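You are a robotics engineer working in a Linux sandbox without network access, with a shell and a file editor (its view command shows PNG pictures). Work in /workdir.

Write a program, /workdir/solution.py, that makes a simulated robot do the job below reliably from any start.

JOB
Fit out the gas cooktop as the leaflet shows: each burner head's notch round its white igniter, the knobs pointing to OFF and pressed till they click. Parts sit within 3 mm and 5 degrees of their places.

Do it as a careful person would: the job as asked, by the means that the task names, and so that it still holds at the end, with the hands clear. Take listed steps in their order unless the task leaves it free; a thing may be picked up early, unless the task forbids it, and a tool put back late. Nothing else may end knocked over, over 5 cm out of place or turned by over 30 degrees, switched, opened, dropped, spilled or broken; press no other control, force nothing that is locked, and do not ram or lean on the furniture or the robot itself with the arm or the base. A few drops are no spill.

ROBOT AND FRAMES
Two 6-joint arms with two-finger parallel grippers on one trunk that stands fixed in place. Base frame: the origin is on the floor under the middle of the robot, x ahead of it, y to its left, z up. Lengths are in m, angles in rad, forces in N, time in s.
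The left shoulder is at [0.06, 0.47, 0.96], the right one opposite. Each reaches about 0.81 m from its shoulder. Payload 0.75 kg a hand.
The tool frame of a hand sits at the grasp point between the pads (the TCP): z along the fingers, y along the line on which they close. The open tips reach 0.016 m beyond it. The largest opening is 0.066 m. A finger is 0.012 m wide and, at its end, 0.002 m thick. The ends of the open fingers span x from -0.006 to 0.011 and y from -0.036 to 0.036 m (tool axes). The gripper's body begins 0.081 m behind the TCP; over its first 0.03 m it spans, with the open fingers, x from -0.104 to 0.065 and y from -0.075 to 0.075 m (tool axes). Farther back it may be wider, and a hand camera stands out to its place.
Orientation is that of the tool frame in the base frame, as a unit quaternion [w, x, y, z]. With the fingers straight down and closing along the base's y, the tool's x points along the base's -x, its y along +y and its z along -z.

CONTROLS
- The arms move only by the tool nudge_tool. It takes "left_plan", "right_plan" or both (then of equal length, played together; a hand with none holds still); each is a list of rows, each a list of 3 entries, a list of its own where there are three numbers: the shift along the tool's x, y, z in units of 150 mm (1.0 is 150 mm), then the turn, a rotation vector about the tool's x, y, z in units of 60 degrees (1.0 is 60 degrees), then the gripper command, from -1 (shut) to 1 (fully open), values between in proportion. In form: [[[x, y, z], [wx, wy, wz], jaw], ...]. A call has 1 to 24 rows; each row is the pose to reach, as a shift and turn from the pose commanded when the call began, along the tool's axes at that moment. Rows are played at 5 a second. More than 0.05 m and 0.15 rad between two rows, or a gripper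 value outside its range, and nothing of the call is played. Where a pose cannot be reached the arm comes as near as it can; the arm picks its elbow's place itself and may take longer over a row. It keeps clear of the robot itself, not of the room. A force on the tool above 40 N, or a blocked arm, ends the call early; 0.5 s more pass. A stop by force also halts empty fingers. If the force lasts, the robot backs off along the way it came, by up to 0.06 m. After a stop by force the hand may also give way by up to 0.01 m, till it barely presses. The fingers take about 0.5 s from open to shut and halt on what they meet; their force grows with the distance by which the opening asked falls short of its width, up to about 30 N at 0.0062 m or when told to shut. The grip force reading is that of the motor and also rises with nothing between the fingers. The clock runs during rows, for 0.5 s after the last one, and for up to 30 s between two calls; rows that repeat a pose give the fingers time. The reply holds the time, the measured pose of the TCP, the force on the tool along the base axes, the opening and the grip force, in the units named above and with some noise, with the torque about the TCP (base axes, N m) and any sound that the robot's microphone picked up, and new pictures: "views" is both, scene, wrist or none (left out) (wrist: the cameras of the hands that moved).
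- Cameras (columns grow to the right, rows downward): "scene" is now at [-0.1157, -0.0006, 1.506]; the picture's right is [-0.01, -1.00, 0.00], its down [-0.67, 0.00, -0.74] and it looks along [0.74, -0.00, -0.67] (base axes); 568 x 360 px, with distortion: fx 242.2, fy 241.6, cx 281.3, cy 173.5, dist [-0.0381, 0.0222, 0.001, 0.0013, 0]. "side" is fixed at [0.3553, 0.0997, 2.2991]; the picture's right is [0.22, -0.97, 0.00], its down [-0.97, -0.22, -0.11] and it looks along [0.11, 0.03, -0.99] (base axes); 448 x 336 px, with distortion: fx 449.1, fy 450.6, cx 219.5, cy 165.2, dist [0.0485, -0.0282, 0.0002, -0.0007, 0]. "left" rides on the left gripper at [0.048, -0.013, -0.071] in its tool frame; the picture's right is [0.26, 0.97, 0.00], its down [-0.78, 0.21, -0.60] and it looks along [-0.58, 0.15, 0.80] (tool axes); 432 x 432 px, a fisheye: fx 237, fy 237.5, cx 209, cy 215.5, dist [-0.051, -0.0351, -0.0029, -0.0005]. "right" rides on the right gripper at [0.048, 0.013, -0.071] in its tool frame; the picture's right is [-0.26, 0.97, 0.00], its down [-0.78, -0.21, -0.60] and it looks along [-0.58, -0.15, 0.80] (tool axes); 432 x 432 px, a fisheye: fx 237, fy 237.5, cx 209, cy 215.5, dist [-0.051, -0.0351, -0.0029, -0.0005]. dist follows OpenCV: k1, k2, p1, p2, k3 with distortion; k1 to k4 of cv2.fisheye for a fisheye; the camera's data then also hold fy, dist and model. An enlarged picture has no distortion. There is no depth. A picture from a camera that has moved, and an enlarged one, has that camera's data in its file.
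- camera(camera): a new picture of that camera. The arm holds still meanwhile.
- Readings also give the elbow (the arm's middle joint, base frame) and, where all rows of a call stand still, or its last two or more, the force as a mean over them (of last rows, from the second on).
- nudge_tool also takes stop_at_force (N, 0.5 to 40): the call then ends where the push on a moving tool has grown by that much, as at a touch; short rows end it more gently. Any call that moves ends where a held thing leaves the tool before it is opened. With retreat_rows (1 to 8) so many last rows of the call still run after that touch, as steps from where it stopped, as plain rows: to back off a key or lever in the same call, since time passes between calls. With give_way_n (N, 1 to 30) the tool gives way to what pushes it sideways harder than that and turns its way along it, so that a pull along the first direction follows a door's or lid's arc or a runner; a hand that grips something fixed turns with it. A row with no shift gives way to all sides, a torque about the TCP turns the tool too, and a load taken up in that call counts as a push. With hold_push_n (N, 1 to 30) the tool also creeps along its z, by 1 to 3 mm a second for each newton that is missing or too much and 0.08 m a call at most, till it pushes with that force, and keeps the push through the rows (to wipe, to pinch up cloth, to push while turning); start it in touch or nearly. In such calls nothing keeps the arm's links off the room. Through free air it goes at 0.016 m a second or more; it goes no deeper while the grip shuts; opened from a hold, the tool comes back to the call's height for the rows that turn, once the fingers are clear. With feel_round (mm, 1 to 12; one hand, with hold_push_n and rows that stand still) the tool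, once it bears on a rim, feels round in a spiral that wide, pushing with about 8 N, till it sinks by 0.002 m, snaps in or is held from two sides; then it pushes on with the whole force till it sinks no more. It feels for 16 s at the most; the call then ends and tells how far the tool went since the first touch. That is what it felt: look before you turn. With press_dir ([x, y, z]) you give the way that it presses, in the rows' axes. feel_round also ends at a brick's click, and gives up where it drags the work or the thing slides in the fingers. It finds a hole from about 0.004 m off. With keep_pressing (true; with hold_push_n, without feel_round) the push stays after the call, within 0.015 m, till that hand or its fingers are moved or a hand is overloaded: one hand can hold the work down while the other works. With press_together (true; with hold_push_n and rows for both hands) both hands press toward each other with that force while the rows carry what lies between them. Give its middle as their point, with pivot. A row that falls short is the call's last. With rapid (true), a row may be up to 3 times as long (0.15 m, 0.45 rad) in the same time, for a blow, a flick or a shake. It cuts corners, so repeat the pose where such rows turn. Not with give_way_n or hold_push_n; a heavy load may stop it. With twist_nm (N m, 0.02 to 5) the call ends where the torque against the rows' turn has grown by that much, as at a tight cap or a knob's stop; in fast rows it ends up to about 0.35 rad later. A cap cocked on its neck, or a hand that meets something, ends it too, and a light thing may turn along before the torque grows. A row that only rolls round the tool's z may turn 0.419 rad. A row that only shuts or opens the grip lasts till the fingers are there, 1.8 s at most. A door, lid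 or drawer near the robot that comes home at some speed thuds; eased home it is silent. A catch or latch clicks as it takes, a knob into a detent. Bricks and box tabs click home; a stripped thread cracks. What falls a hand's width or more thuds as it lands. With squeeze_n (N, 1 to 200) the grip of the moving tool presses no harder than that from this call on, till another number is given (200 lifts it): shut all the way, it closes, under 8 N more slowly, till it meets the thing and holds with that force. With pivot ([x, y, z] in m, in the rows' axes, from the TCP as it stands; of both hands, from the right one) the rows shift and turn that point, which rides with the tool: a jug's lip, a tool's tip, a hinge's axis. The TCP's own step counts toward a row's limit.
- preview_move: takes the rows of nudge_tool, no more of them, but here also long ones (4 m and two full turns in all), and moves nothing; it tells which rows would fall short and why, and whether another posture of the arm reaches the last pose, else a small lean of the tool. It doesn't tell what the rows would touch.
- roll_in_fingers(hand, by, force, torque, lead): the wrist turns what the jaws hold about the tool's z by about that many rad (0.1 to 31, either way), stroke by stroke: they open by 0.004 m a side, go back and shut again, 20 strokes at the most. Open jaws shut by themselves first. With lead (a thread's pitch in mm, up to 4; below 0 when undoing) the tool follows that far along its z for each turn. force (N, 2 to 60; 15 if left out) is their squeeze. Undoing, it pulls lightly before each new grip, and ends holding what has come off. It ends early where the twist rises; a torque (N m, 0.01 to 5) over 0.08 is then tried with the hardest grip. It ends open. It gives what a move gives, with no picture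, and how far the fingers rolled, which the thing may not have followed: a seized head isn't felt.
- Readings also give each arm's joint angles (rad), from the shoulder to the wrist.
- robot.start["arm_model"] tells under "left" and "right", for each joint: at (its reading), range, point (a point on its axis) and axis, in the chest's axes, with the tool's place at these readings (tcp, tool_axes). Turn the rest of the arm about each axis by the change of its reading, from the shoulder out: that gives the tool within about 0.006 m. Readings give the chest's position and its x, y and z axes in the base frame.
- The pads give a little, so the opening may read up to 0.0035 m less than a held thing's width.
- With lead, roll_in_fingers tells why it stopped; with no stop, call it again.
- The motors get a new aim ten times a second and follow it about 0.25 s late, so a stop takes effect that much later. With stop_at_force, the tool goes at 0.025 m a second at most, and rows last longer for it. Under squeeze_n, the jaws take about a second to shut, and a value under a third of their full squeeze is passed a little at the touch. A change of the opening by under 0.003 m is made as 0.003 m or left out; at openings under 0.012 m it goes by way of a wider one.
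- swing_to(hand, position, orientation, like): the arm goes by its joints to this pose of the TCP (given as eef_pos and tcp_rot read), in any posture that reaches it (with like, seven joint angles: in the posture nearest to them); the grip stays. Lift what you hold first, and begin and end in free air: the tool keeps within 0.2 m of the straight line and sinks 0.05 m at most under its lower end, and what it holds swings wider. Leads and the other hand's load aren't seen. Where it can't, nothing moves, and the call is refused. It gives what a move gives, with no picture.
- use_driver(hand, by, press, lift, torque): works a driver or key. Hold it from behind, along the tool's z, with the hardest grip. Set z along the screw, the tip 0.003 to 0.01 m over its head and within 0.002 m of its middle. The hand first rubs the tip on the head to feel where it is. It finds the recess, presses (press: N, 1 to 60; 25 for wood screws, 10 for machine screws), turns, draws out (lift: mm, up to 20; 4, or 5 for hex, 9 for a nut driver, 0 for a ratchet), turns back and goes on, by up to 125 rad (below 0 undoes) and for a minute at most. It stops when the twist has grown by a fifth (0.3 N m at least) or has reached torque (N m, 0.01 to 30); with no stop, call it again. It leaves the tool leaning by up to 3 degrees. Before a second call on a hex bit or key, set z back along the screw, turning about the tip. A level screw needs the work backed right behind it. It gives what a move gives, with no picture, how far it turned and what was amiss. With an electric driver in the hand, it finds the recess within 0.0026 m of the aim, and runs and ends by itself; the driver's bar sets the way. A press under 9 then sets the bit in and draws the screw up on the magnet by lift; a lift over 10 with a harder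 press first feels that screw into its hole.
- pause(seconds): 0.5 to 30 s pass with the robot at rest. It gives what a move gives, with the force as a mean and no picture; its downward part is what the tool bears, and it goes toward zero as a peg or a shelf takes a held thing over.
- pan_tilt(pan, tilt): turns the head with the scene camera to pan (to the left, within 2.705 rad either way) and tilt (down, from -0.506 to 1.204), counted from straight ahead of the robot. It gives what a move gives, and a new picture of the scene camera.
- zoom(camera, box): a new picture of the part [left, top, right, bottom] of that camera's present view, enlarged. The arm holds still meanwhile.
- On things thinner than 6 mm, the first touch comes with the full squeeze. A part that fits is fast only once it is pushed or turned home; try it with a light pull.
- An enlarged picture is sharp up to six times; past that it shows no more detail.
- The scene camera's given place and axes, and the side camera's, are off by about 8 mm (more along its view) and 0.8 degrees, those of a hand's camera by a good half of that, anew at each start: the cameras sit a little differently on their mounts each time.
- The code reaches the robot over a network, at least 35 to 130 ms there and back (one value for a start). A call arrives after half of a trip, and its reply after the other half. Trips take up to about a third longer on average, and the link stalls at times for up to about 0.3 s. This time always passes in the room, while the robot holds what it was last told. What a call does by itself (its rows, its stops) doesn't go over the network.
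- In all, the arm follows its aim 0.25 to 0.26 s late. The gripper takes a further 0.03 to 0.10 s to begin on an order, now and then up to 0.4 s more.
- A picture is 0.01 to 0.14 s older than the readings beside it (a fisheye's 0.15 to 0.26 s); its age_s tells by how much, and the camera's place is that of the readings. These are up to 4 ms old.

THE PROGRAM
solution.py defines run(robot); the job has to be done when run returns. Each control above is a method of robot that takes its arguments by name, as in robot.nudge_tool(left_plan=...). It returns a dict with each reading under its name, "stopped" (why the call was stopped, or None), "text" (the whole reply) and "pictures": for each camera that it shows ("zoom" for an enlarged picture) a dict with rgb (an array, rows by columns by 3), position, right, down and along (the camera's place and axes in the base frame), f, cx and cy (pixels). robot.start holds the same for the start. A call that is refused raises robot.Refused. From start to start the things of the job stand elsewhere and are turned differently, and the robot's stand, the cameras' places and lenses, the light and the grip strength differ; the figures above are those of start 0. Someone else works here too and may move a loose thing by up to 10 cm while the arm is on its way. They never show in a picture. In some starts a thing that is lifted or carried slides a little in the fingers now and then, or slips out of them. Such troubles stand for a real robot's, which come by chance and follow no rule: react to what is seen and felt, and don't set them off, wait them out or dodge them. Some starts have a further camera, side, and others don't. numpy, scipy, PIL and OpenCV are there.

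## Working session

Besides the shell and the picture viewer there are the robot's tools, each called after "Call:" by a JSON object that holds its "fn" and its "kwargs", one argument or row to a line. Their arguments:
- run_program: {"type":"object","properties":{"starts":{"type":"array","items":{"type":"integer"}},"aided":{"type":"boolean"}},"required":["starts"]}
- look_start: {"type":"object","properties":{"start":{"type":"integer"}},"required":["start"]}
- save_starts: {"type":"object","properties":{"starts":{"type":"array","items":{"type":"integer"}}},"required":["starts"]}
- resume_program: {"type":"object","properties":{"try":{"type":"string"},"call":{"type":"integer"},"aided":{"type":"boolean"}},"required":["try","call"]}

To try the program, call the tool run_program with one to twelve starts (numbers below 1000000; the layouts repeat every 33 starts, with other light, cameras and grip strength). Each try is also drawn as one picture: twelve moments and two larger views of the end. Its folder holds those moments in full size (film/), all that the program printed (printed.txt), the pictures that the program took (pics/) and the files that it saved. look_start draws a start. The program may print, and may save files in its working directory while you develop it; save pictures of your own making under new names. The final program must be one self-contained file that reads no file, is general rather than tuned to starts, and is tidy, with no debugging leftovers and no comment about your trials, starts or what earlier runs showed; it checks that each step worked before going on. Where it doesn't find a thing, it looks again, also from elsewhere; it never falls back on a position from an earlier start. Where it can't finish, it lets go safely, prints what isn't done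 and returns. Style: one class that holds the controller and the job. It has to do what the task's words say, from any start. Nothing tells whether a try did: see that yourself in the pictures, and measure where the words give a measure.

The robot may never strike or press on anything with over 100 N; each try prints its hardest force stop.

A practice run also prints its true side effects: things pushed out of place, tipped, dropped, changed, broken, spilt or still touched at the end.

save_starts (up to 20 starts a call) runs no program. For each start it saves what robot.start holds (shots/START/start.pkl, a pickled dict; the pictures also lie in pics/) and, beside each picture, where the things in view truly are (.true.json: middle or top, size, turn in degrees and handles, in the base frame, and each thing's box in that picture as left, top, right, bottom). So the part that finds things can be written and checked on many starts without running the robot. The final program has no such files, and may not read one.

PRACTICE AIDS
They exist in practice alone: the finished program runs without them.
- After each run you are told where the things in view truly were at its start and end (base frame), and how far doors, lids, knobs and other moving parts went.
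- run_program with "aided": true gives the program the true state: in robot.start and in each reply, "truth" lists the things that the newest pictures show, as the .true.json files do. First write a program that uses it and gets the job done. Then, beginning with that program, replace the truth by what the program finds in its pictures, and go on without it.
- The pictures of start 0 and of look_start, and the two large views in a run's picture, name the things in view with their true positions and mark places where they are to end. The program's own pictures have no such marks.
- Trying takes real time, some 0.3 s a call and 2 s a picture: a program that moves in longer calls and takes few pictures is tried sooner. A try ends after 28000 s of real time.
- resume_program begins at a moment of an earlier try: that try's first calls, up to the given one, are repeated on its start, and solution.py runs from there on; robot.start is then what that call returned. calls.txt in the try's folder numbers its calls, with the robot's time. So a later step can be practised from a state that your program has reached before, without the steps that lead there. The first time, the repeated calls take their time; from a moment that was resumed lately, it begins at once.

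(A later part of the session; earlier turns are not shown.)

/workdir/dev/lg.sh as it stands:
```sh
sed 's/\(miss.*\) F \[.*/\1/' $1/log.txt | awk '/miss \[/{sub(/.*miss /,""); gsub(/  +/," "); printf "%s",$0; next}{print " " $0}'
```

Call:
{"fn": "run_program", "kwargs": {
  "starts": [2,6,8,9,10,11],
  "aided": true
}}

```text
start 2: the program ran to its end; ended at 774 s after 435 calls; force stops 0; side effects: none; picture: runs/040_start2/film.png
truly, at the start (base frame, m): gas cooktop middle [0.536, 0.203, 0.777], turned -88.0 degrees; drip ring middle [0.391, 0.666, 0.747], turned -55.0 degrees; large burner head middle [0.335, 0.089, 0.752], turned -7.0 degrees; large burner cap middle [0.342, 0.319, 0.747], turned -87.0 degrees; burner grate middle [0.68, 0.662, 0.765], turned -132.0 degrees; knob bezel middle [0.489, 0.512, 0.744], turned -149.0 degrees; drip ring middle [0.354, -0.276, 0.747], turned 122.0 degrees; small burner head middle [0.329, 0.425, 0.752], turned 90.0 degrees; small burner cap middle [0.286, -0.146, 0.747], turned -82.0 degrees; burner grate middle [0.574, -0.254, 0.765], turned 129.0 degrees; knob bezel middle [0.303, -0.04, 0.744], turned -103.0 degrees; control knob middle [0.302, 0.24, 0.752], turned 172.0 degrees; control knob middle [0.308, 0.171, 0.752], turned 20.0 degrees
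truly, at the end (base frame, m): gas cooktop middle [0.537, 0.203, 0.777], turned -88.0 degrees; drip ring middle [0.561, 0.323, 0.793], turned -108.0 degrees; large burner head middle [0.56, 0.321, 0.804], turned -85.0 degrees; large burner cap middle [0.561, 0.321, 0.817], turned -71.0 degrees; burner grate middle [0.73, 0.667, 0.765], turned -130.0 degrees; knob bezel middle [0.489, 0.512, 0.744], turned -149.0 degrees; drip ring middle [0.571, 0.086, 0.793], turned 32.0 degrees; small burner head middle [0.569, 0.086, 0.804], turned -88.0 degrees; small burner cap middle [0.568, 0.086, 0.817], turned -51.0 degrees; burner grate middle [0.574, -0.254, 0.765], turned 129.0 degrees; knob bezel middle [0.303, -0.04, 0.744], turned -103.0 degrees; control knob middle [0.302, 0.24, 0.752], turned 172.0 degrees; control knob middle [0.308, 0.171, 0.752], turned 20.0 degrees
['dev drop 1', 'the grate is not where it was', 'the large burner head does not show in its place', 'the large burner head is not to be seen', 'the large burner head is not to be seen', 'the large burner head is not to be seen', 'the large burner head is not to be seen', 'Not fitted: large burner head, large burner cap, grate, grat']

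start 6: the program ran to its end; ended at 861 s after 549 calls; force stops 0; side effects: none; picture: runs/040_start6/film.png
truly, at the start (base frame, m): gas cooktop middle [0.545, 0.265, 0.777], turned -89.0 degrees; drip ring middle [0.342, 0.744, 0.747], turned -122.0 degrees; large burner head middle [0.304, 0.057, 0.752], turned -104.0 degrees; large burner cap middle [0.32, 0.355, 0.747], turned -70.0 degrees; burner grate middle [0.569, 0.646, 0.765], turned 153.0 degrees; knob bezel middle [0.36, 0.582, 0.744], turned -79.0 degrees; drip ring middle [0.381, -0.189, 0.747], turned -10.0 degrees; small burner head middle [0.346, 0.454, 0.752], turned 130.0 degrees; small burner cap middle [0.313, 0.158, 0.747], turned -110.0 degrees; burner grate middle [0.609, -0.125, 0.765], turned -70.0 degrees; knob bezel middle [0.299, -0.032, 0.744], turned -84.0 degrees; control knob middle [0.332, 0.255, 0.752], turned 73.0 degrees; control knob middle [0.439, -0.011, 0.752], turned 173.0 degrees
truly, at the end (base frame, m): gas cooktop middle [0.545, 0.265, 0.777], turned -89.0 degrees; drip ring middle [0.571, 0.382, 0.793], turned -141.0 degrees; large burner head middle [0.571, 0.383, 0.804], turned -91.0 degrees; large burner cap middle [0.57, 0.383, 0.817], turned -55.0 degrees; burner grate middle [0.571, 0.382, 0.811], turned 90.0 degrees; knob bezel middle [0.444, 0.308, 0.79], turned -134.0 degrees; drip ring middle [0.575, 0.147, 0.793], turned -28.0 degrees; small burner head middle [0.575, 0.147, 0.804], turned -91.0 degrees; small burner cap middle [0.575, 0.147, 0.817], turned 10.0 degrees; burner grate middle [0.575, 0.146, 0.811], turned 91.0 degrees; knob bezel middle [0.446, 0.219, 0.79], turned -54.0 degrees; control knob middle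 [0.444, 0.308, 0.807], turned -89.0 degrees; control knob middle [0.445, 0.218, 0.807], turned -89.0 degrees
['dev drop 1', 'dev drop 2', 'dev drop 3', 'dev drop 4', 'dev drop 5', 'The cooktop is fitted out.']

start 8: the program ran to its end; ended at 844 s after 550 calls; force stops 0; side effects: none; picture: runs/040_start8/film.png
truly, at the start (base frame, m): gas cooktop middle [0.553, 0.192, 0.777], turned -91.0 degrees; drip ring middle [0.375, 0.664, 0.747], turned -9.0 degrees; large burner head middle [0.363, 0.016, 0.752], turned -5.0 degrees; large burner cap middle [0.303, 0.32, 0.747], turned -81.0 degrees; burner grate middle [0.588, 0.569, 0.765], turned 89.0 degrees; knob bezel middle [0.296, 0.538, 0.744], turned 52.0 degrees; drip ring middle [0.355, -0.232, 0.747], turned -40.0 degrees; small burner head middle [0.452, 0.51, 0.752], turned 169.0 degrees; small burner cap middle [0.36, 0.105, 0.747], turned -102.0 degrees; burner grate middle [0.577, -0.224, 0.765], turned 40.0 degrees; knob bezel middle [0.354, -0.079, 0.744], turned 169.0 degrees; control knob middle [0.344, 0.24, 0.752], turned -119.0 degrees; control knob middle [0.357, 0.174, 0.752], turned 17.0 degrees
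truly, at the end (base frame, m): gas cooktop middle [0.553, 0.192, 0.777], turned -91.0 degrees; drip ring middle [0.584, 0.308, 0.793], turned -33.0 degrees; large burner head middle [0.584, 0.309, 0.804], turned -92.0 degrees; large burner cap middle [0.584, 0.309, 0.817], turned 157.0 degrees; burner grate middle [0.583, 0.309, 0.811], turned -92.0 degrees; knob bezel middle [0.454, 0.241, 0.79], turned -153.0 degrees; drip ring middle [0.58, 0.073, 0.793], turned -85.0 degrees; small burner head middle [0.578, 0.074, 0.804], turned -92.0 degrees; small burner cap middle [0.578, 0.074, 0.817], turned -149.0 degrees; burner grate middle [0.579, 0.073, 0.811], turned -91.0 degrees; knob bezel middle [0.453, 0.15, 0.79], turned -170.0 degrees; control knob middle [0.454, 0.24, 0.807], turned -91.0 degrees; control knob middle [0.452, 0.15, 0.807], turned -92.0 degrees
['the drip ring is not where it was', 'dev drop 1', 'dev drop 2', 'the cooktop is not where it was', 'dev drop 3', 'dev drop 4', 'The cooktop is fitted out.']

start 9: the program ran to its end; ended at 798 s after 439 calls; force stops 0; side effects: none; picture: runs/040_start9/film.png
truly, at the start (base frame, m): gas cooktop middle [0.533, 0.256, 0.777], turned -93.0 degrees; drip ring middle [0.428, 0.687, 0.747], turned 156.0 degrees; large burner head middle [0.339, 0.016, 0.752], turned 0.0 degrees; large burner cap middle [0.333, 0.316, 0.747], turned 172.0 degrees; burner grate middle [0.628, 0.648, 0.765], turned -5.0 degrees; knob bezel middle [0.286, 0.543, 0.744], turned 50.0 degrees; drip ring middle [0.353, -0.209, 0.747], turned 76.0 degrees; small burner head middle [0.33, 0.409, 0.752], turned 137.0 degrees; small burner cap middle [0.458, -0.029, 0.747], turned 106.0 degrees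; burner grate middle [0.674, -0.15, 0.765], turned -175.0 degrees; knob bezel middle [0.383, -0.069, 0.744], turned -17.0 degrees; control knob middle [0.34, 0.126, 0.752], turned 10.0 degrees; control knob middle [0.298, 0.242, 0.752], turned -176.0 degrees
truly, at the end (base frame, m): gas cooktop middle [0.533, 0.256, 0.777], turned -93.0 degrees; drip ring middle [0.569, 0.372, 0.793], turned 147.0 degrees; large burner head middle [0.567, 0.372, 0.804], turned -93.0 degrees; large burner cap middle [0.567, 0.371, 0.817], turned -176.0 degrees; burner grate middle [0.567, 0.371, 0.811], turned -93.0 degrees; knob bezel middle [0.286, 0.543, 0.744], turned 50.0 degrees; drip ring middle [0.556, 0.136, 0.793], turned 124.0 degrees; small burner head middle [0.555, 0.137, 0.804], turned -93.0 degrees; small burner cap middle [0.503, 0.009, 0.747], turned 109.0 degrees; burner grate middle [0.674, -0.15, 0.765], turned -175.0 degrees; knob bezel middle [0.383, -0.069, 0.744], turned -17.0 degrees; control knob middle [0.34, 0.126, 0.752], turned 10.0 degrees; control knob middle [0.298, 0.242, 0.752], turned -176.0 degrees
['the drip ring does not show in the fingers', 'stopped in row 1 (left hand): the held thing left the tool; ', 'dev drop 1', 'dev drop 2', 'the small burner head is not where it was', 'dev drop 3', 'dev drop 4', 'the cooktop is not where it was', 'the large burner head does not show in its place', 'the large burner head is not to be seen', 'the large burner head is not to be seen', 'the cooktop is not where it was', 'the cooktop is not where it was', 'the cooktop is not where it was', 'Not fitted: drip ring, large burner head, large burner cap, ']

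start 10: the program ran to its end; ended at 934 s after 607 calls; force stops 0; side effects: none; picture: runs/040_start10/film.png
truly, at the start (base frame, m): gas cooktop middle [0.568, 0.165, 0.777], turned -91.0 degrees; drip ring middle [0.457, 0.662, 0.747], turned 13.0 degrees; large burner head middle [0.356, -0.037, 0.752], turned -4.0 degrees; large burner cap middle [0.375, 0.321, 0.747], turned -109.0 degrees; burner grate middle [0.673, 0.638, 0.765], turned 178.0 degrees; knob bezel middle [0.371, 0.425, 0.744], turned -68.0 degrees; drip ring middle [0.479, -0.249, 0.747], turned 139.0 degrees; small burner head middle [0.594, 0.459, 0.752], turned 58.0 degrees; small burner cap middle [0.328, 0.046, 0.747], turned 5.0 degrees; burner grate middle [0.727, -0.265, 0.765], turned -169.0 degrees; knob bezel middle [0.537, -0.108, 0.744], turned -89.0 degrees; control knob middle [0.36, 0.222, 0.752], turned 138.0 degrees; control knob middle [0.392, 0.101, 0.752], turned 9.0 degrees
truly, at the end (base frame, m): gas cooktop middle [0.553, 0.173, 0.777], turned -94.0 degrees; drip ring middle [0.591, 0.287, 0.793], turned -65.0 degrees; large burner head middle [0.59, 0.288, 0.804], turned -95.0 degrees; large burner cap middle [0.59, 0.288, 0.817], turned 72.0 degrees; burner grate middle [0.589, 0.288, 0.811], turned 86.0 degrees; knob bezel middle [0.457, 0.225, 0.79], turned -87.0 degrees; drip ring middle [0.574, 0.053, 0.793], turned 82.0 degrees; small burner head middle [0.573, 0.054, 0.804], turned -94.0 degrees; small burner cap middle [0.574, 0.053, 0.817], turned 77.0 degrees; burner grate middle [0.572, 0.053, 0.811], turned -4.0 degrees; knob bezel middle [0.45, 0.136, 0.79], turned -90.0 degrees; control knob middle [0.45, 0.136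, 0.807], turned -95.0 degrees; control knob middle [0.457, 0.226, 0.807], turned -93.0 degrees
['dev drop 1', 'dev drop 2', 'dev drop 3', 'the large burner cap is not where it was', 'dev drop 4', 'dev drop 5', 'the cooktop is not where it was', 'The cooktop is fitted out.']

start 11: the program ran to its end; ended at 450 s after 264 calls; force stops 0; side effects: none; picture: runs/040_start11/film.png
truly, at the start (base frame, m): gas cooktop middle [0.58, 0.134, 0.777], turned -86.0 degrees; drip ring middle [0.428, 0.583, 0.747], turned -69.0 degrees; large burner head middle [0.359, -0.06, 0.752], turned -3.0 degrees; large burner cap middle [0.382, 0.264, 0.747], turned -88.0 degrees; burner grate middle [0.703, 0.564, 0.765], turned 39.0 degrees; knob bezel middle [0.389, 0.45, 0.744], turned 64.0 degrees; drip ring middle [0.412, -0.283, 0.747], turned 73.0 degrees; small burner head middle [0.372, 0.363, 0.752], turned 135.0 degrees; small burner cap middle [0.382, 0.034, 0.747], turned -94.0 degrees; burner grate middle [0.695, -0.304, 0.765], turned -61.0 degrees; knob bezel middle [0.367, -0.153, 0.744], turned 65.0 degrees; control knob middle [0.344, 0.194, 0.752], turned 157.0 degrees; control knob middle [0.379, 0.136, 0.752], turned -2.0 degrees
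truly, at the end (base frame, m): gas cooktop middle [0.58, 0.134, 0.777], turned -86.0 degrees; drip ring middle [0.601, 0.253, 0.793], turned -157.0 degrees; large burner head middle [0.622, 0.213, 0.803], turned -82.0 degrees; large burner cap middle [0.382, 0.264, 0.747], turned -88.0 degrees; burner grate middle [0.703, 0.564, 0.765], turned 39.0 degrees; knob bezel middle [0.389, 0.45, 0.744], turned 64.0 degrees; drip ring middle [0.618, 0.017, 0.793], turned 6.0 degrees; small burner head middle [0.372, 0.363, 0.752], turned 135.0 degrees; small burner cap middle [0.382, 0.034, 0.747], turned -94.0 degrees; burner grate middle [0.695, -0.304, 0.765], turned -61.0 degrees; knob bezel middle [0.367, -0.153, 0.744], turned 65.0 degrees; control knob middle [0.344, 0.194, 0.752], turned 157.0 degrees; control knob middle [0.379, 0.136, 0.752], turned -2.0 degrees
['dev drop 1', 'dev drop 2', 'dev drop 3', 'dev drop 4', 'dev drop 5', 'the cooktop is not where it was', 'the drip ring does not show in its place', 'the cooktop is not where it was', 'the cooktop is not where it was', 'the cooktop is not where it was', 'the cooktop is not where it was', 'Not fitted: drip ring, drip ring, large burner head, small b']
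```

```bash
cd /workdir; for s in 2 6 8 9 10 11; do echo "== $s"; grep -E "DROP|LANDED|SKIPPED|STOP" runs/040_start$s/log.txt | sed 's/np.float64//g' | cut -c1-150 | awk '/DROP/{printf "\n%s",$0; next}{printf " %s",$0}'; echo; done; grep -h STILL runs/040*/log.txt | awk '{print $3,$4}' | sort | uniq -c | tr '\n' ';'
```

```text
== 2

45 DROP drip ring 13 22 [564.  477.4 797.8] 53 LANDED [([0.565, 0.481, 0.771], 25), ([0.354, -0.276, 0.747], 0)]
== 6

43 DROP drip ring 19 22 [560.1 398.5 827.9] 51 LANDED [([0.558, 0.402, 0.805], 11), ([0.381, -0.189, 0.747], 0)]
65 DROP drip ring 3 12 [519.3 414.4 841.2] 73 LANDED [([0.51, 0.422, 0.809], 16), ([0.381, -0.189, 0.747], 0)]
86 DROP drip ring 4 9 [468.3 442.4 801.6] 94 LANDED [([0.466, 0.448, 0.796], 3), ([0.381, -0.189, 0.747], 0)]
187 DROP small burner head 8 25 [459.5 385.5 807.9] 195 LANDED [([0.46, 0.388, 0.798], 0)]
283 DROP grate 5 15 [560.5 555.  846.5] 291 LANDED [([0.557, 0.558, 0.789], 12), ([0.609, -0.125, 0.765], 0)]
== 8

121 DROP large burner head 17 21 [577.6 269.6 816.8] 129 LANDED [([0.58, 0.263, 0.803], 3)]
280 DROP grate 3 28 [585.2 567.8 800.4] 288 LANDED [([0.589, 0.561, 0.765], 0), ([0.577, -0.224, 0.765], 0)]
357 DROP grate 9 26 [613.6 254.8 883.6] 363 LANDED [([0.583, 0.309, 0.811], 0), ([0.641, 0.248, 0.824], 19)]
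435 DROP bezel 6 17 [362.8  37.2 755.3] 443 LANDED [([0.454, 0.241, 0.79], 0), ([0.363, 0.034, 0.744], 0)]
== 9
 42 STOP stopped in row 1 (left hand): the held thing left the tool; the commanded pose is now the measured one
93 DROP drip ring 14 22 [519.7  13.3 807.3] 101 LANDED [([0.569, 0.372, 0.793], 0), ([0.534, -0.021, 0.771], 26)]
119 DROP drip ring 10 13 [473.2  47.6 800.6] 127 LANDED [([0.569, 0.372, 0.793], 0), ([0.476, 0.052, 0.793], 0)]
281 DROP small burner cap 4 13 [486.    1.6 797.7] 289 LANDED [([0.503, 0.009, 0.747], 180)] SKIPPED small burner cap
308 DROP grate 16 17 [566.4 369.2 872.2] 316 LANDED [([0.567, 0.371, 0.811], 0), ([0.674, -0.15, 0.765], 0)]
== 10

67 DROP drip ring 5 18 [ 507.9 -192.9  771.8] 75 LANDED [([0.599, 0.281, 0.793], 0), ([0.515, -0.189, 0.747], 0)]
91 DROP drip ring 15 16 [589.1  43.1 825.5] 99 LANDED [([0.599, 0.281, 0.793], 0), ([0.596, 0.046, 0.793], 0)]
117 DROP large burner head 13 22 [559.3 125.5 810.1] 125 LANDED [([0.566, 0.127, 0.799], 7)]
232 DROP large burner cap 16 22 [494.6 308.9 824.3] 240 LANDED [([0.497, 0.31, 0.793], 0)]
258 DROP large burner cap 6 11 [482.  315.7 807.8] 266 LANDED [([0.487, 0.317, 0.793], 0)]
== 11

68 DROP drip ring 13 19 [586.4 -60.2 825.7] 76 LANDED [([0.601, 0.253, 0.793], 0), ([0.589, -0.058, 0.8], 10)]
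96 DROP drip ring 7 10 [494.8 -21.8 799.7] 104 LANDED [([0.601, 0.253, 0.793], 0), ([0.495, -0.016, 0.793], 0)]
149 DROP large burner head 17 21 [582.6 206.3 824.9] 157 LANDED [([0.582, 0.21, 0.803], 3)]
175 DROP large burner head 4 9 [622.9 209.6 809.8] 183 LANDED [([0.623, 0.212, 0.803], 3)]
201 DROP large burner head 3 7 [615.8 221.5 819.1] 209 LANDED [([0.622, 0.213, 0.803], 3)]
     25 False 0.0;      2 True 0.0068;
```

```bash
cd /workdir; sh dev/lg.sh runs/040_start2 | sed 's/np.float64//g' | awk '/not where it was/{f=1} f{print; n++} n>22{exit}' | cut -c1-220; echo; for s in 8 9 10 11; do echo "== $s"; sh dev/lg.sh runs/040_start$s | grep -B2 "cooktop is not where" | head -9| cut -c1-200; done
```

```text
 PRINT Setback: the grate is not where it was
 285 FOUND grate (array([728.5, 664.5, 739.8]), 0) [((1.5), 571, -255, 740), ((1.48), 729, 665, 740), ((0.46), 674, 600, 740), ((0.32), 682, 82, 740)] TRUE [([0.73, 0.667, 0.765], 0), ([0.574, -0.254, 0.765], 0)]
 285 SURVEY [0.8 0.5 0.0 | 0.0 0.0 -0.2] missing []
 === MARK 285 over t 467.3 cpu 53
 288  hob [-0.2 -0.5 0.0 | 0.0 -0.0 0.0] sup 0.97 156
 288  part small burner cap [0.1 -0.4 -0.1 | 0.1 0.2 -0.0] sup 0.85 77
 288 INSPECT small burner cap ok [-0.1 -0.3 -0.1 | 0.1 0.1 -0.0] TRUE (-1.3 -0.5 -0.0 tilt 0 yaw 0)
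 290  hob [0.7 0.4 -0.7 | 0.0 -0.0 -0.0] sup 0.98 136
 290  part large burner cap [0.1 -0.3 2.7 | -1.0 4.9 -0.0] sup 0.70 60
 290 INSPECT large burner cap BAD [-0.0 -0.3 2.7 | 0.4 5.0 -0.0] TRUE (0.7 -0.6 -0.0 tilt 0 yaw 0)
 292  hob [-0.2 -0.0 -0.6 | 0.0 -0.0 0.0] sup 0.98 131
 292  part large burner head [-1.0 0.4 -0.3 | -0.0 -0.0 3.4] sup 0.00 25
 PRINT Setback: the large burner head does not show in its place
 299 FOUND large burner head False [((0.26), 226, -269, 740), ((0.25), 232, 596, 740), ((0.23), 217, -239, 740), ((0.22), 689, -321, 740)] TRUE [([0.56, 0.321, 0.804], 0)]
 299 SURVEY [-0.3 0.1 0.0 | 0.0 0.0 0.0] missing ['large burner head']
 === MARK 299 over t 499.4 cpu 55
 302  hob [-0.1 -0.1 0.1 | 0.0 -0.0 0.0] sup 0.97 160
 302  part small burner cap [-0.0 -0.4 -0.1 | 0.0 0.2 -0.0] sup 0.82 74
 302 INSPECT small burner cap ok [-0.2 -0.4 -0.1 | 0.1 0.1 -0.0] TRUE (-1.3 -0.5 -0.0 tilt 0 yaw 0)
 304  hob [0.4 0.1 -0.5 | 0.0 -0.0 -0.1] sup 0.99 132
 304  part drip ring [0.3 1.2 0.6 | -0.0 0.0 0.0] sup 0.88 148
 304 INSPECT drip ring ok [-0.6 1.1 0.6 | -0.0 -0.0 0.0] TRUE (0.2 1.1 0.0 tilt 0 yaw 0)
 === MARK 304  t 511.6 cpu 56

== 8
 348 LIFTED grip vs plan [-2.3 0.1 -1.7 | -0.2 -0.2 0.3]
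 351  held [0.9 -0.3 -0.1 | 0.3 0.6 -0.3] sup 0.68 61 tilt 0.7 op 0.0068
 PRINT Setback: the cooktop is not where it was
== 9
 316 LANDED [([0.567, 0.371, 0.811], 0), ([0.674, -0.15, 0.765], 0)]
 === MARK 316 over t 496.2 cpu 63
 PRINT Setback: the cooktop is not where it was
--
 406 SURVEY [-0.6 0.3 0.0 | 0.0 0.0 0.0] missing ['large burner head', 'grate']
 === MARK 406 over t 716.4 cpu 129
 PRINT Setback: the cooktop is not where it was
--
 === MARK 419  t 761.6 cpu 140
== 10
 441 LIFTED grip vs plan [-0.6 0.4 -1.7 | -0.4 -0.3 0.3]
 444  held [0.7 -0.3 0.1 | 0.5 0.3 -0.3] sup 0.64 70 tilt 0.5 op 0.0068
 PRINT Setback: the cooktop is not where it was
== 11
 209 LANDED [([0.622, 0.213, 0.803], 3)]
 === MARK 209 over t 371.2 cpu 48
 PRINT Setback: the cooktop is not where it was
--
 === MARK 228  t 397.2 cpu 52
 PLAN 1 drip ring left lean 27 cost 1.4 seat [445.3 240.6 786.8] [445.4 240.6 786.8]
 PRINT Setback: the cooktop is not where it was
--
 === MARK 237  t 411.1 cpu 54
```

```bash
cd /workdir; ls; wc -l src/*.py
```

```text
dev
lay.py
pics
runs
shots
solution.py
src
start0
  171 src/a_geom.py
  220 src/b_vision.py
  191 src/c_parts.py
  164 src/d_move.py
  367 src/e_see.py
  121 src/f_plan.py
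  283 src/g_handle.py
  157 src/h_job.py
 1674 total
```

```bash
cd /workdir; cat src/a_geom.py src/b_vision.py
```

```text
"""Fits out a two-burner gas cooktop: drip rings, heads, caps, grates, bezels, knobs."""
from types import SimpleNamespace as Record

import cv2
import numpy as np
from scipy.optimize import least_squares, linear_sum_assignment
from scipy.spatial import Delaunay
from scipy.spatial.transform import Rotation

MM = 1e-3
DEG = np.pi / 180
HANDS = ('left', 'right')
MAX_MOVES, MAX_SETBACKS = 80, 14


# ---------------------------------------------------------------- poses (4 x 4, also in stacks)

def shift(x=0.0, y=0.0, z=0.0):
    x, y, z = np.broadcast_arrays(x, y, z)
    T = np.tile(np.eye(4), x.shape + (1, 1))
    T[..., 0, 3], T[..., 1, 3], T[..., 2, 3] = x, y, z
    return T


def turn(axis, angle):
    i, j = {'x': (1, 2), 'y': (2, 0), 'z': (0, 1)}[axis]
    T = np.tile(np.eye(4), np.shape(angle) + (1, 1))
    T[..., i, i] = T[..., j, j] = np.cos(angle)
    T[..., j, i] = np.sin(angle)
    T[..., i, j] = -np.sin(angle)
    return T


def flat(x, y, z, yaw):
    return shift(x, y, z) @ turn('z', yaw)


def twist(v):
    """Pose from a shift and a rotation vector."""
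    T = shift(*v[:3])
    T[:3, :3] = Rotation.from_rotvec(v[3:]).as_matrix()
    return T


def untwist(T):
    return np.r_[T[:3, 3], Rotation.from_matrix(T[:3, :3]).as_rotvec()]


def gap(A, B):
    """Shift and rotation vector, in the base axes, that lead from pose B to pose A."""
    return np.r_[A[:3, 3] - B[:3, 3], Rotation.from_matrix(A[:3, :3] @ B[:3, :3].T).as_rotvec()]


def nudged(T, v):
    """T moved by a shift and turned in place by a rotation vector, both in the base axes."""
    out = twist(np.r_[0, 0, 0, v[3:]]) @ T
    out[:3, 3] = T[:3, 3] + v[:3]
    return out


def apply(T, points):
    return points @ np.swapaxes(T[..., :3, :3], -1, -2) + T[..., None, :3, 3]


def yaw_of(T):
    return np.arctan2(T[..., 1, 0] - T[..., 0, 1], T[..., 0, 0] + T[..., 1, 1])


def tilt_of(T):
    return np.arccos(np.clip(T[2, 2], -1, 1))


def wrap(angle, period=2 * np.pi):
    return (angle + period / 2) % period - period / 2


def grid(*axes):
    return np.stack(np.meshgrid(*axes, indexing='ij'), -1).reshape(-1, len(axes))


def span(half, step):
    return np.arange(-half, half + step / 2, step)


inv = np.linalg.inv
norm = np.linalg.norm
DOWN = np.diag([-1.0, 1.0, -1.0, 1.0])
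TILTS = np.array([np.eye(4)] + [turn('z', azimuth) @ turn('y', angle) @ turn('z', -azimuth) for angle, azimuth
                                in grid([4, 9, 15, 22, 30], np.arange(0, 360, 30)) * DEG])


def aim(azimuth, lean, roll=0.0):
    """Tool orientation: fingers down, their tips swung by lean toward the azimuth."""
    return turn('z', azimuth) @ turn('y', -np.asarray(lean)) @ DOWN @ turn('z', roll)


# ---------------------------------------------------------------- the arm

SHOULDER = {'left': np.array([0.06, 0.47, 0.96]), 'right': np.array([0.06, -0.47, 0.96])}
UPPER_ARM, FOREARM, HAND, CRANK = 0.3058, 0.3000, 0.1997, 0.1961
FLANGE = turn('y', -np.pi / 2) @ DOWN
JOINT_LOW = np.array([-1.7, -1.5, 0.42, -2.2, 0.28, -2.95])
JOINT_HIGH = np.array([1.7, 1.18, 2.85, 2.2, 2.1, 2.95])
JOINT_STOPS = np.array([-3.0, -1.8, 0.25, -3.0, 0.0, -3.04]), np.array([3.0, 1.215, 3.09, 3.0, 2.19, 3.04])
MAX_OPENING = 0.066
MAX_STRAIN = 0.97


def forward(hand, q):
    q = np.moveaxis(q, -1, 0)
    elbow = shift(*SHOULDER[hand]) @ turn('z', q[0]) @ turn('y', q[1] + CRANK - np.pi / 2) @ shift(UPPER_ARM)
    wrist = elbow @ turn('y', q[2] - CRANK) @ shift(FOREARM)
    return wrist @ turn('x', q[3]) @ turn('y', q[4]) @ turn('x', q[5]) @ FLANGE @ shift(z=HAND)


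def inverse(hand, T):
    """Joint angles, elbow up; out of reach, the elbow's angle comes out below its limit."""
    w = T[..., :3, 3] - HAND * T[..., :3, 2] - SHOULDER[hand]
    azimuth, out = np.arctan2(w[..., 1], w[..., 0]), np.hypot(w[..., 0], w[..., 1])
    cos = (out ** 2 + w[..., 2] ** 2 - UPPER_ARM ** 2 - FOREARM ** 2) / (2 * UPPER_ARM * FOREARM)
    bend = np.arccos(np.clip(cos, -1, 1))
    rise = np.arctan2(w[..., 2], out) + np.arctan2(FOREARM * np.sin(bend), UPPER_ARM + FOREARM * np.cos(bend))
    M = turn('y', rise - bend) @ turn('z', -azimuth) @ T @ FLANGE.T
    return np.stack([azimuth, np.pi / 2 - CRANK - rise, bend + CRANK, np.arctan2(M[..., 1, 0], -M[..., 2, 0]),
                     np.arccos(np.clip(M[..., 0, 0], -1, 1)), np.arctan2(M[..., 0, 1], M[..., 0, 2])], -1)


def joint_room(q):
    """Angle by which the tightest joint stays inside its limits."""
    return np.minimum(q - JOINT_LOW, JOINT_HIGH - q).min(-1)


def within_reach(hand, T):
    """The poses, drawn toward the shoulder as far as needed to leave the elbow a little bent."""
    w = T[..., :3, 3] - HAND * T[..., :3, 2] - SHOULDER[hand]
    out = np.hypot(w[..., 0], w[..., 1])
    share = np.minimum(np.sqrt(0.603 ** 2 - w[..., 2] ** 2) / out - 1, 0)
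    return shift(w[..., 0] * share, w[..., 1] * share) @ T


def joint_lag(q, load):
    """Angles by which the joints sag under the arm's weight and a load (kg), and by which friction makes them trail."""
    upper, fore = UPPER_ARM * np.sin(q[1] + CRANK), FOREARM * np.sin(q[1] + q[2])
    wrist = turn('y', q[1] + q[2] - np.pi / 2) @ turn('x', q[3])
    fingers = (wrist @ turn('y', q[4]))[:3, 0]
    out, weight = HAND * fingers[0], np.cross(fingers, [0, 0, -1])
    sag = np.array([0, 0.42 + 3.44 * upper + 0.28 * fore + 0.17 * out, -0.26 + 3.04 * fore + 0.51 * out,
                    0.33 * weight @ wrist[:3, 0], 0.44 * weight @ wrist[:3, 1] - 0.04, 0])
    reach = upper + fore + out
    sag += load * np.array([0, 2.9 * reach, 1.6 * (fore + out), 1.6 * weight @ wrist[:3, 0], 1.6 * weight @ wrist[:3, 1], 0])
    friction = [max(0.48 - 0.47 * reach, 0.2), 1.55 * reach - 0.04, 0.25 + 0.55 * (fore + out), 0.19, 0.16, 0.25]
    return sag * DEG, np.array(friction) * DEG


def azimuth_of(hand, point):
    return np.arctan2(point[..., 1] - SHOULDER[hand][1], point[..., 0] - SHOULDER[hand][0])


def distance_of(hand, point):
    return norm(point[..., :2] - SHOULDER[hand][:2], axis=-1)


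def toward_shoulder(hand, point):
    return np.r_[SHOULDER[hand][:2] - point[:2], 0] / distance_of(hand, point)


def shoulder_strain(hand, tools, loads, weight):
    """Share of its strength that the shoulder needs to lift the tool and a weight (kg) at these poses."""
    q = inverse(hand, tools)
    return (1.34 * UPPER_ARM * np.sin(q[..., 1] + CRANK) + 0.725 * FOREARM * np.sin(q[..., 1] + q[..., 2])
            + 0.259 * distance_of(hand, tools[..., :3, 3]) + 0.72 * weight * distance_of(hand, loads[..., :3, 3]))


# ---------------------------------------------------------------- shapes
# A solid is an upright tube or box. An edge sample is a point, a tangent and the way it shows: always, or only
# where it is the outline, of something black or of something glossy.

CREASE, BLACK, GLOSSY = 0, 1, 2


def tube(inner, outer, low, high, x=0.0, y=0.0):
    return np.r_[0, np.array([x, y, inner, outer, low, high]) * MM]


def box(half_x, half_y, low, high, x=0.0, y=0.0):
    return np.r_[1, np.array([x, y, half_x, half_y, low, high]) * MM]


def circle(radius, z, x=0.0, y=0.0, count=48, skip=0.0, shows=CREASE):
    a = skip + (np.arange(count) + 0.5) * (2 * np.pi - 2 * skip) / count
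    points = np.c_[x + radius * np.cos(a), y + radius * np.sin(a), np.full(count, z)] * MM
    return np.c_[points, -np.sin(a), np.cos(a), np.zeros(count), np.full(count, shows)]


def line(start, end, count, shows=CREASE):
    start, end = np.array(start) * MM, np.array(end) * MM
    points = start + (end - start) * (np.arange(count)[:, None] + 0.5) / count
    return np.c_[points, np.tile(np.r_[(end - start) / norm(end - start), shows], (count, 1))]


def black_edges(solid, count):
    """Rims of a black tube, or the long edges of a black box."""
    x, y, a, b, low, high = solid[1:] / MM
    if not solid[0]:
        return np.vstack([circle(r, z, x, y, count, shows=BLACK) for r in (a, b) if r for z in (low, high)])
    along, across = (np.array([a, 0, 0]), np.array([0, b, 0]))[::1 if a > b else -1]
    middles = [np.array([x, y, z]) + side * across for side in (-1, 1) for z in (low, high)]
    return np.vstack([line(m - along, m + along, count, BLACK) for m in middles])


def flanks(radius, low, high, x=0.0, y=0.0, count=24, shows=BLACK):
    """Upright lines all round a cylinder, of which a view keeps those on its outline."""
    feet = circle(radius, low, x, y, count)[:, :3] / MM
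    return np.vstack([line(foot, foot + [0, 0, high - low], 4, shows) for foot in feet])


def first_hit(solids, origin, rays):
    """Multiple of each ray at which it first meets one of the solids."""
    rays = np.where(np.abs(rays) < 1e-9, 1e-9, rays)
    square = rays[:, 0] ** 2 + rays[:, 1] ** 2

    def slab(axis, low, high):
        a, b = (low - origin[axis]) / rays[:, axis], (high - origin[axis]) / rays[:, axis]
        return np.minimum(a, b), np.maximum(a, b)

    def cylinder(x, y, radius):
        middle = ((x - origin[0]) * rays[:, 0] + (y - origin[1]) * rays[:, 1]) / square
        half = middle ** 2 - ((origin[0] - x) ** 2 + (origin[1] - y) ** 2 - radius ** 2) / square
        root = np.sqrt(np.maximum(half, 0))
        return np.where(half > 0, middle - root, np.inf), np.where(half > 0, middle + root, -np.inf)

    nearest = np.full(len(rays), np.inf)
    for is_box, x, y, a, b, low, high in solids:
        enter, leave = slab(2, low, high)
        for lo, hi in [slab(0, x - a, x + a), slab(1, y - b, y + b)] if is_box else [cylinder(x, y, b)]:
            enter, leave = np.maximum(enter, lo), np.minimum(leave, hi)
        if a and not is_box:
            lo, hi = cylinder(x, y, a)
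            enter = np.where((enter > lo) & (enter < hi), hi, enter)
        nearest = np.where((enter < leave) & (enter > 0), np.minimum(nearest, enter), nearest)
    return nearest


# ---------------------------------------------------------------- pictures

def camera_pose(picture):
    u, _, v = np.linalg.svd(np.array([picture['right'], picture['down'], picture['along']]).T)
    T = shift(*picture['position'])
    T[:3, :3] = u @ v
    return T


def make_view(picture, pose):
    rgb = np.asarray(picture['rgb'], np.float32)
    view = Record(pose=pose, focal=np.array([picture['f'], picture.get('fy', picture['f'])]),
                  centre=np.array([picture['cx'], picture['cy']]),
                  fisheye=list(picture['dist']) if picture.get('model') == 'fisheye' else None,
                  image=cv2.GaussianBlur(rgb, (0, 0), 0.6), valid=np.zeros(rgb.shape[:2], np.uint8))
    view.log = np.log(cv2.GaussianBlur(rgb, (0, 0), 0.9) + 25)
    view.blue = view.log[..., 2] - view.log[..., :2].mean(2)
    view.brass, view.grey = view.blue < -0.5, view.blue > -0.28
    view.valid[4:-4, 4:-4] = 1
    if view.fisheye:
        rows, columns = np.indices(view.valid.shape)
        view.valid[np.hypot(columns - view.centre[0], rows - view.centre[1]) > 0.92 * view.focal[0]] = 0
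    return view


def project(view, points):
    X = (points - view.pose[:3, 3]) @ view.pose[:3, :3]
    if not view.fisheye:
        return X[..., :2] / np.maximum(X[..., 2:], 1e-3) * view.focal + view.centre
    radius = np.maximum(norm(X[..., :2], axis=-1, keepdims=True), 1e-9)
    angle = np.arctan2(radius, X[..., 2:])
    bent = angle * np.polyval(np.r_[view.fisheye[::-1], 1], np.minimum(angle, 1.2) ** 2)
    return X[..., :2] / radius * bent * view.focal + view.centre


def sample(image, pixels):
    """Nearest pixels of an image; places outside it take its border."""
    columns = np.clip(pixels[..., 0] + 0.5, 0, image.shape[1] - 1).astype(np.int32)
    rows = np.clip(pixels[..., 1] + 0.5, 0, image.shape[0] - 1).astype(np.int32)
    return image[rows, columns]


def image_normals(view, points, tangents):
    pixels = project(view, points)
    along = project(view, points + 1e-4 * tangents) - pixels
    return pixels, along[:, ::-1] * [-1, 1] / np.maximum(norm(along, axis=1, keepdims=True), 1e-9)


def visible_edges(view, shape, T, others=(), edges=None):
    """Edge samples of a shape at pose T that the view can show, each with the sign of the brightness step
    along its normal (0 if unknown). Others are pairs of solids and pose that may stand in the way."""
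    edges = shape.edges if edges is None else edges
    points, tangents = apply(T, edges[:, :3]), edges[:, 3:6] @ T[:3, :3].T
    pixels, normals = image_normals(view, points, tangents)
    keep = sample(view.valid, pixels) > 0
    edges, points, tangents, pixels, normals = (a[keep] for a in (edges, points, tangents, pixels, normals))
    eye = view.pose[:3, 3]
    side = np.cross(points - eye, tangents)
    side /= np.maximum(norm(side, axis=1, keepdims=True), 1e-12)
    gain = ((project(view, points + 1e-4 * side) - pixels) * normals).sum(1, keepdims=True) / 1e-4
    side /= np.where(np.abs(gain) < 1e-6, 1e-6, gain)

    def hits(solids, pose, offsets):
        rays = np.vstack([points - eye + k * side for k in offsets]) @ pose[:3, :3]
        return first_hit(solids, (eye - pose[:3, 3]) @ pose[:3, :3], rays).reshape(len(offsets), -1)

    keep = hits(shape.solids, T, (-0.2, 0.2)).max(0) > 0.995
    for solids, pose in others:
        keep &= hits(solids, pose, (-2.0, 2.0)).min(0) > 0.985
    far_back, back, front, far_front = hits(shape.outlined, T, (-1.5, -0.1, 0.1, 1.5)) < 3
    keep &= (edges[:, 6] == CREASE) | ((back != front) & (back == far_back) & (front == far_front))
    return np.c_[edges[:, :6], np.where(edges[:, 6] == BLACK, np.where(back, 1, -1), 0)][keep]


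def find_steps(view, pixels, normals, signs, reach):
    """Offset along each normal to the brightness or colour step nearby, and the trust in it."""
    offsets = np.arange(-reach - 1.5, reach + 1.51, 0.5)
    grid = (pixels[:, None] + normals[:, None] * offsets[:, None]).astype(np.float32)
    values = cv2.remap(view.image, grid[..., 0], grid[..., 1], cv2.INTER_CUBIC, borderMode=cv2.BORDER_REPLICATE)
    slope = (values[:, 4:] - values[:, :-4]) / 2
    size = np.where(signs[:, None] * slope.sum(2) < 0, 0, norm(slope, axis=2) / np.sqrt(3))
    before, here, after = size[:, :-2], size[:, 1:-1], size[:, 2:]
    offsets = offsets[3:-3]
    peaks = np.where((here >= before) & (here > after), here, 0)
    best = np.arange(len(pixels)), np.argmax(np.sqrt(peaks) * np.exp(-0.6 * (offsets / reach) ** 2), axis=1)
    bulge = np.minimum(before[best] - 2 * here[best] + after[best], -1e-6)
    fine = 0.5 * np.clip(0.5 * (before[best] - after[best]) / bulge, -1, 1)
    return offsets[best[1]] + fine, np.clip(peaks[best] / 4 - 1, 0, 1)


def track(view, choose_edges, start, prior, spread, reaches=(6, 4, 3, 2, 2), axes=np.eye(3), blur=1e-5):
    """Pose at which a shape's edges lie on the picture's. Spread is the prior's uncertainty, along and about the
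    axes (rows, in the shape's frame); blur is the share by which rounded rims may seem wider or narrower.
    Support is the share of edge samples found within a pixel."""
    T, swell, fit = start, 0.0, Record(pose=start, support=0.0, count=0, weight=np.zeros((6, 6)))
    stiffness = np.diag(1 / np.square([*spread, blur]))
    stiffness[:6, :6] = np.kron(np.eye(2), axes).T @ stiffness[:6, :6] @ np.kron(np.eye(2), axes)
    steps = np.array([twist(1e-5 * e) for e in np.eye(6)] + [np.diag([1 + 1e-5, 1 + 1e-5, 1, 1])])
    for index, reach in enumerate(reaches):
        if index % 2 == 0:
            edges = choose_edges(T)
        if len(edges) < 8:
            return fit
        points = edges[:, :3] * [1 + swell, 1 + swell, 1]
        pixels, normals = image_normals(view, apply(T, points), edges[:, 3:6] @ T[:3, :3].T)
        offsets, trust = find_steps(view, pixels, normals, edges[:, 6], reach)
        J = ((project(view, apply(T @ steps, points)) - pixels) * normals).sum(2).T / 1e-5
        drift, change = np.r_[untwist(inv(prior) @ T), swell], np.zeros(7)
        for scale in np.array([0.6, 0.4, 0.25, 0.25]) * reach:
            w = trust / (1 + ((offsets - J @ change) / scale) ** 2) ** 2
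            w *= 4 / max(1.0, w.sum() / 40)
            weight = J.T @ (J * w[:, None])
            change = np.linalg.solve(weight + stiffness, J.T @ (w * offsets) - stiffness @ drift)
        T, swell = T @ twist(change[:6]), swell + change[6]
        found = (np.abs(offsets - J @ change) < 1.0) * trust
        fit = Record(pose=T, support=found.mean(), count=found.sum(), weight=weight[:6, :6])
    return fit


def sweep(view, edges, poses, half_width, enough=0.7):
    """Mean contrast across the edges, for each of many poses of their shape."""
    edges = edges[np.abs(edges[:, 5]) < 0.5]
    if len(edges) < 4:
        return np.zeros(len(poses))
    edges = edges[np.linspace(0, len(edges) - 1, min(len(edges), 90)).astype(int)]
    across = np.c_[edges[:, 4], -edges[:, 3], np.zeros(len(edges))] * half_width
    scores = []
    for chunk in np.array_split(poses, len(poses) // 2000 + 1):
        a, b = (project(view, apply(chunk, edges[:, :3] + k * across)) for k in (-1, 1))
        step = sample(view.log, b) - sample(view.log, a)
        contrast = np.where(edges[:, 6] == 0, norm(step, axis=2), step.sum(2) * edges[:, 6] / np.sqrt(3))
        scores.append((np.clip(contrast / enough, -1, 1) * sample(view.valid, a)).mean(1))
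    return np.concatenate(scores)


def colour_share(view, shape, poses):
    """Share of a shape's face that does not show in a wrong colour, for each pose."""
    pixels = project(view, apply(poses, shape.face))
    return (sample(view.brass if shape.brass else view.grey, pixels) | (sample(view.valid, pixels) == 0)).mean(-1)


def best_turn(view, shape, T):
    """T turned so that the shape's mark lies on the picture's."""
    if shape.mark is None:
        return T
    poses = T @ turn('z', np.arange(0, 360, 3) * DEG)
    mark = np.c_[shape.mark[:, :6], np.zeros(len(shape.mark))]
    return poses[np.argmax(sweep(view, mark, poses, 0.0015, 2.0))]
```

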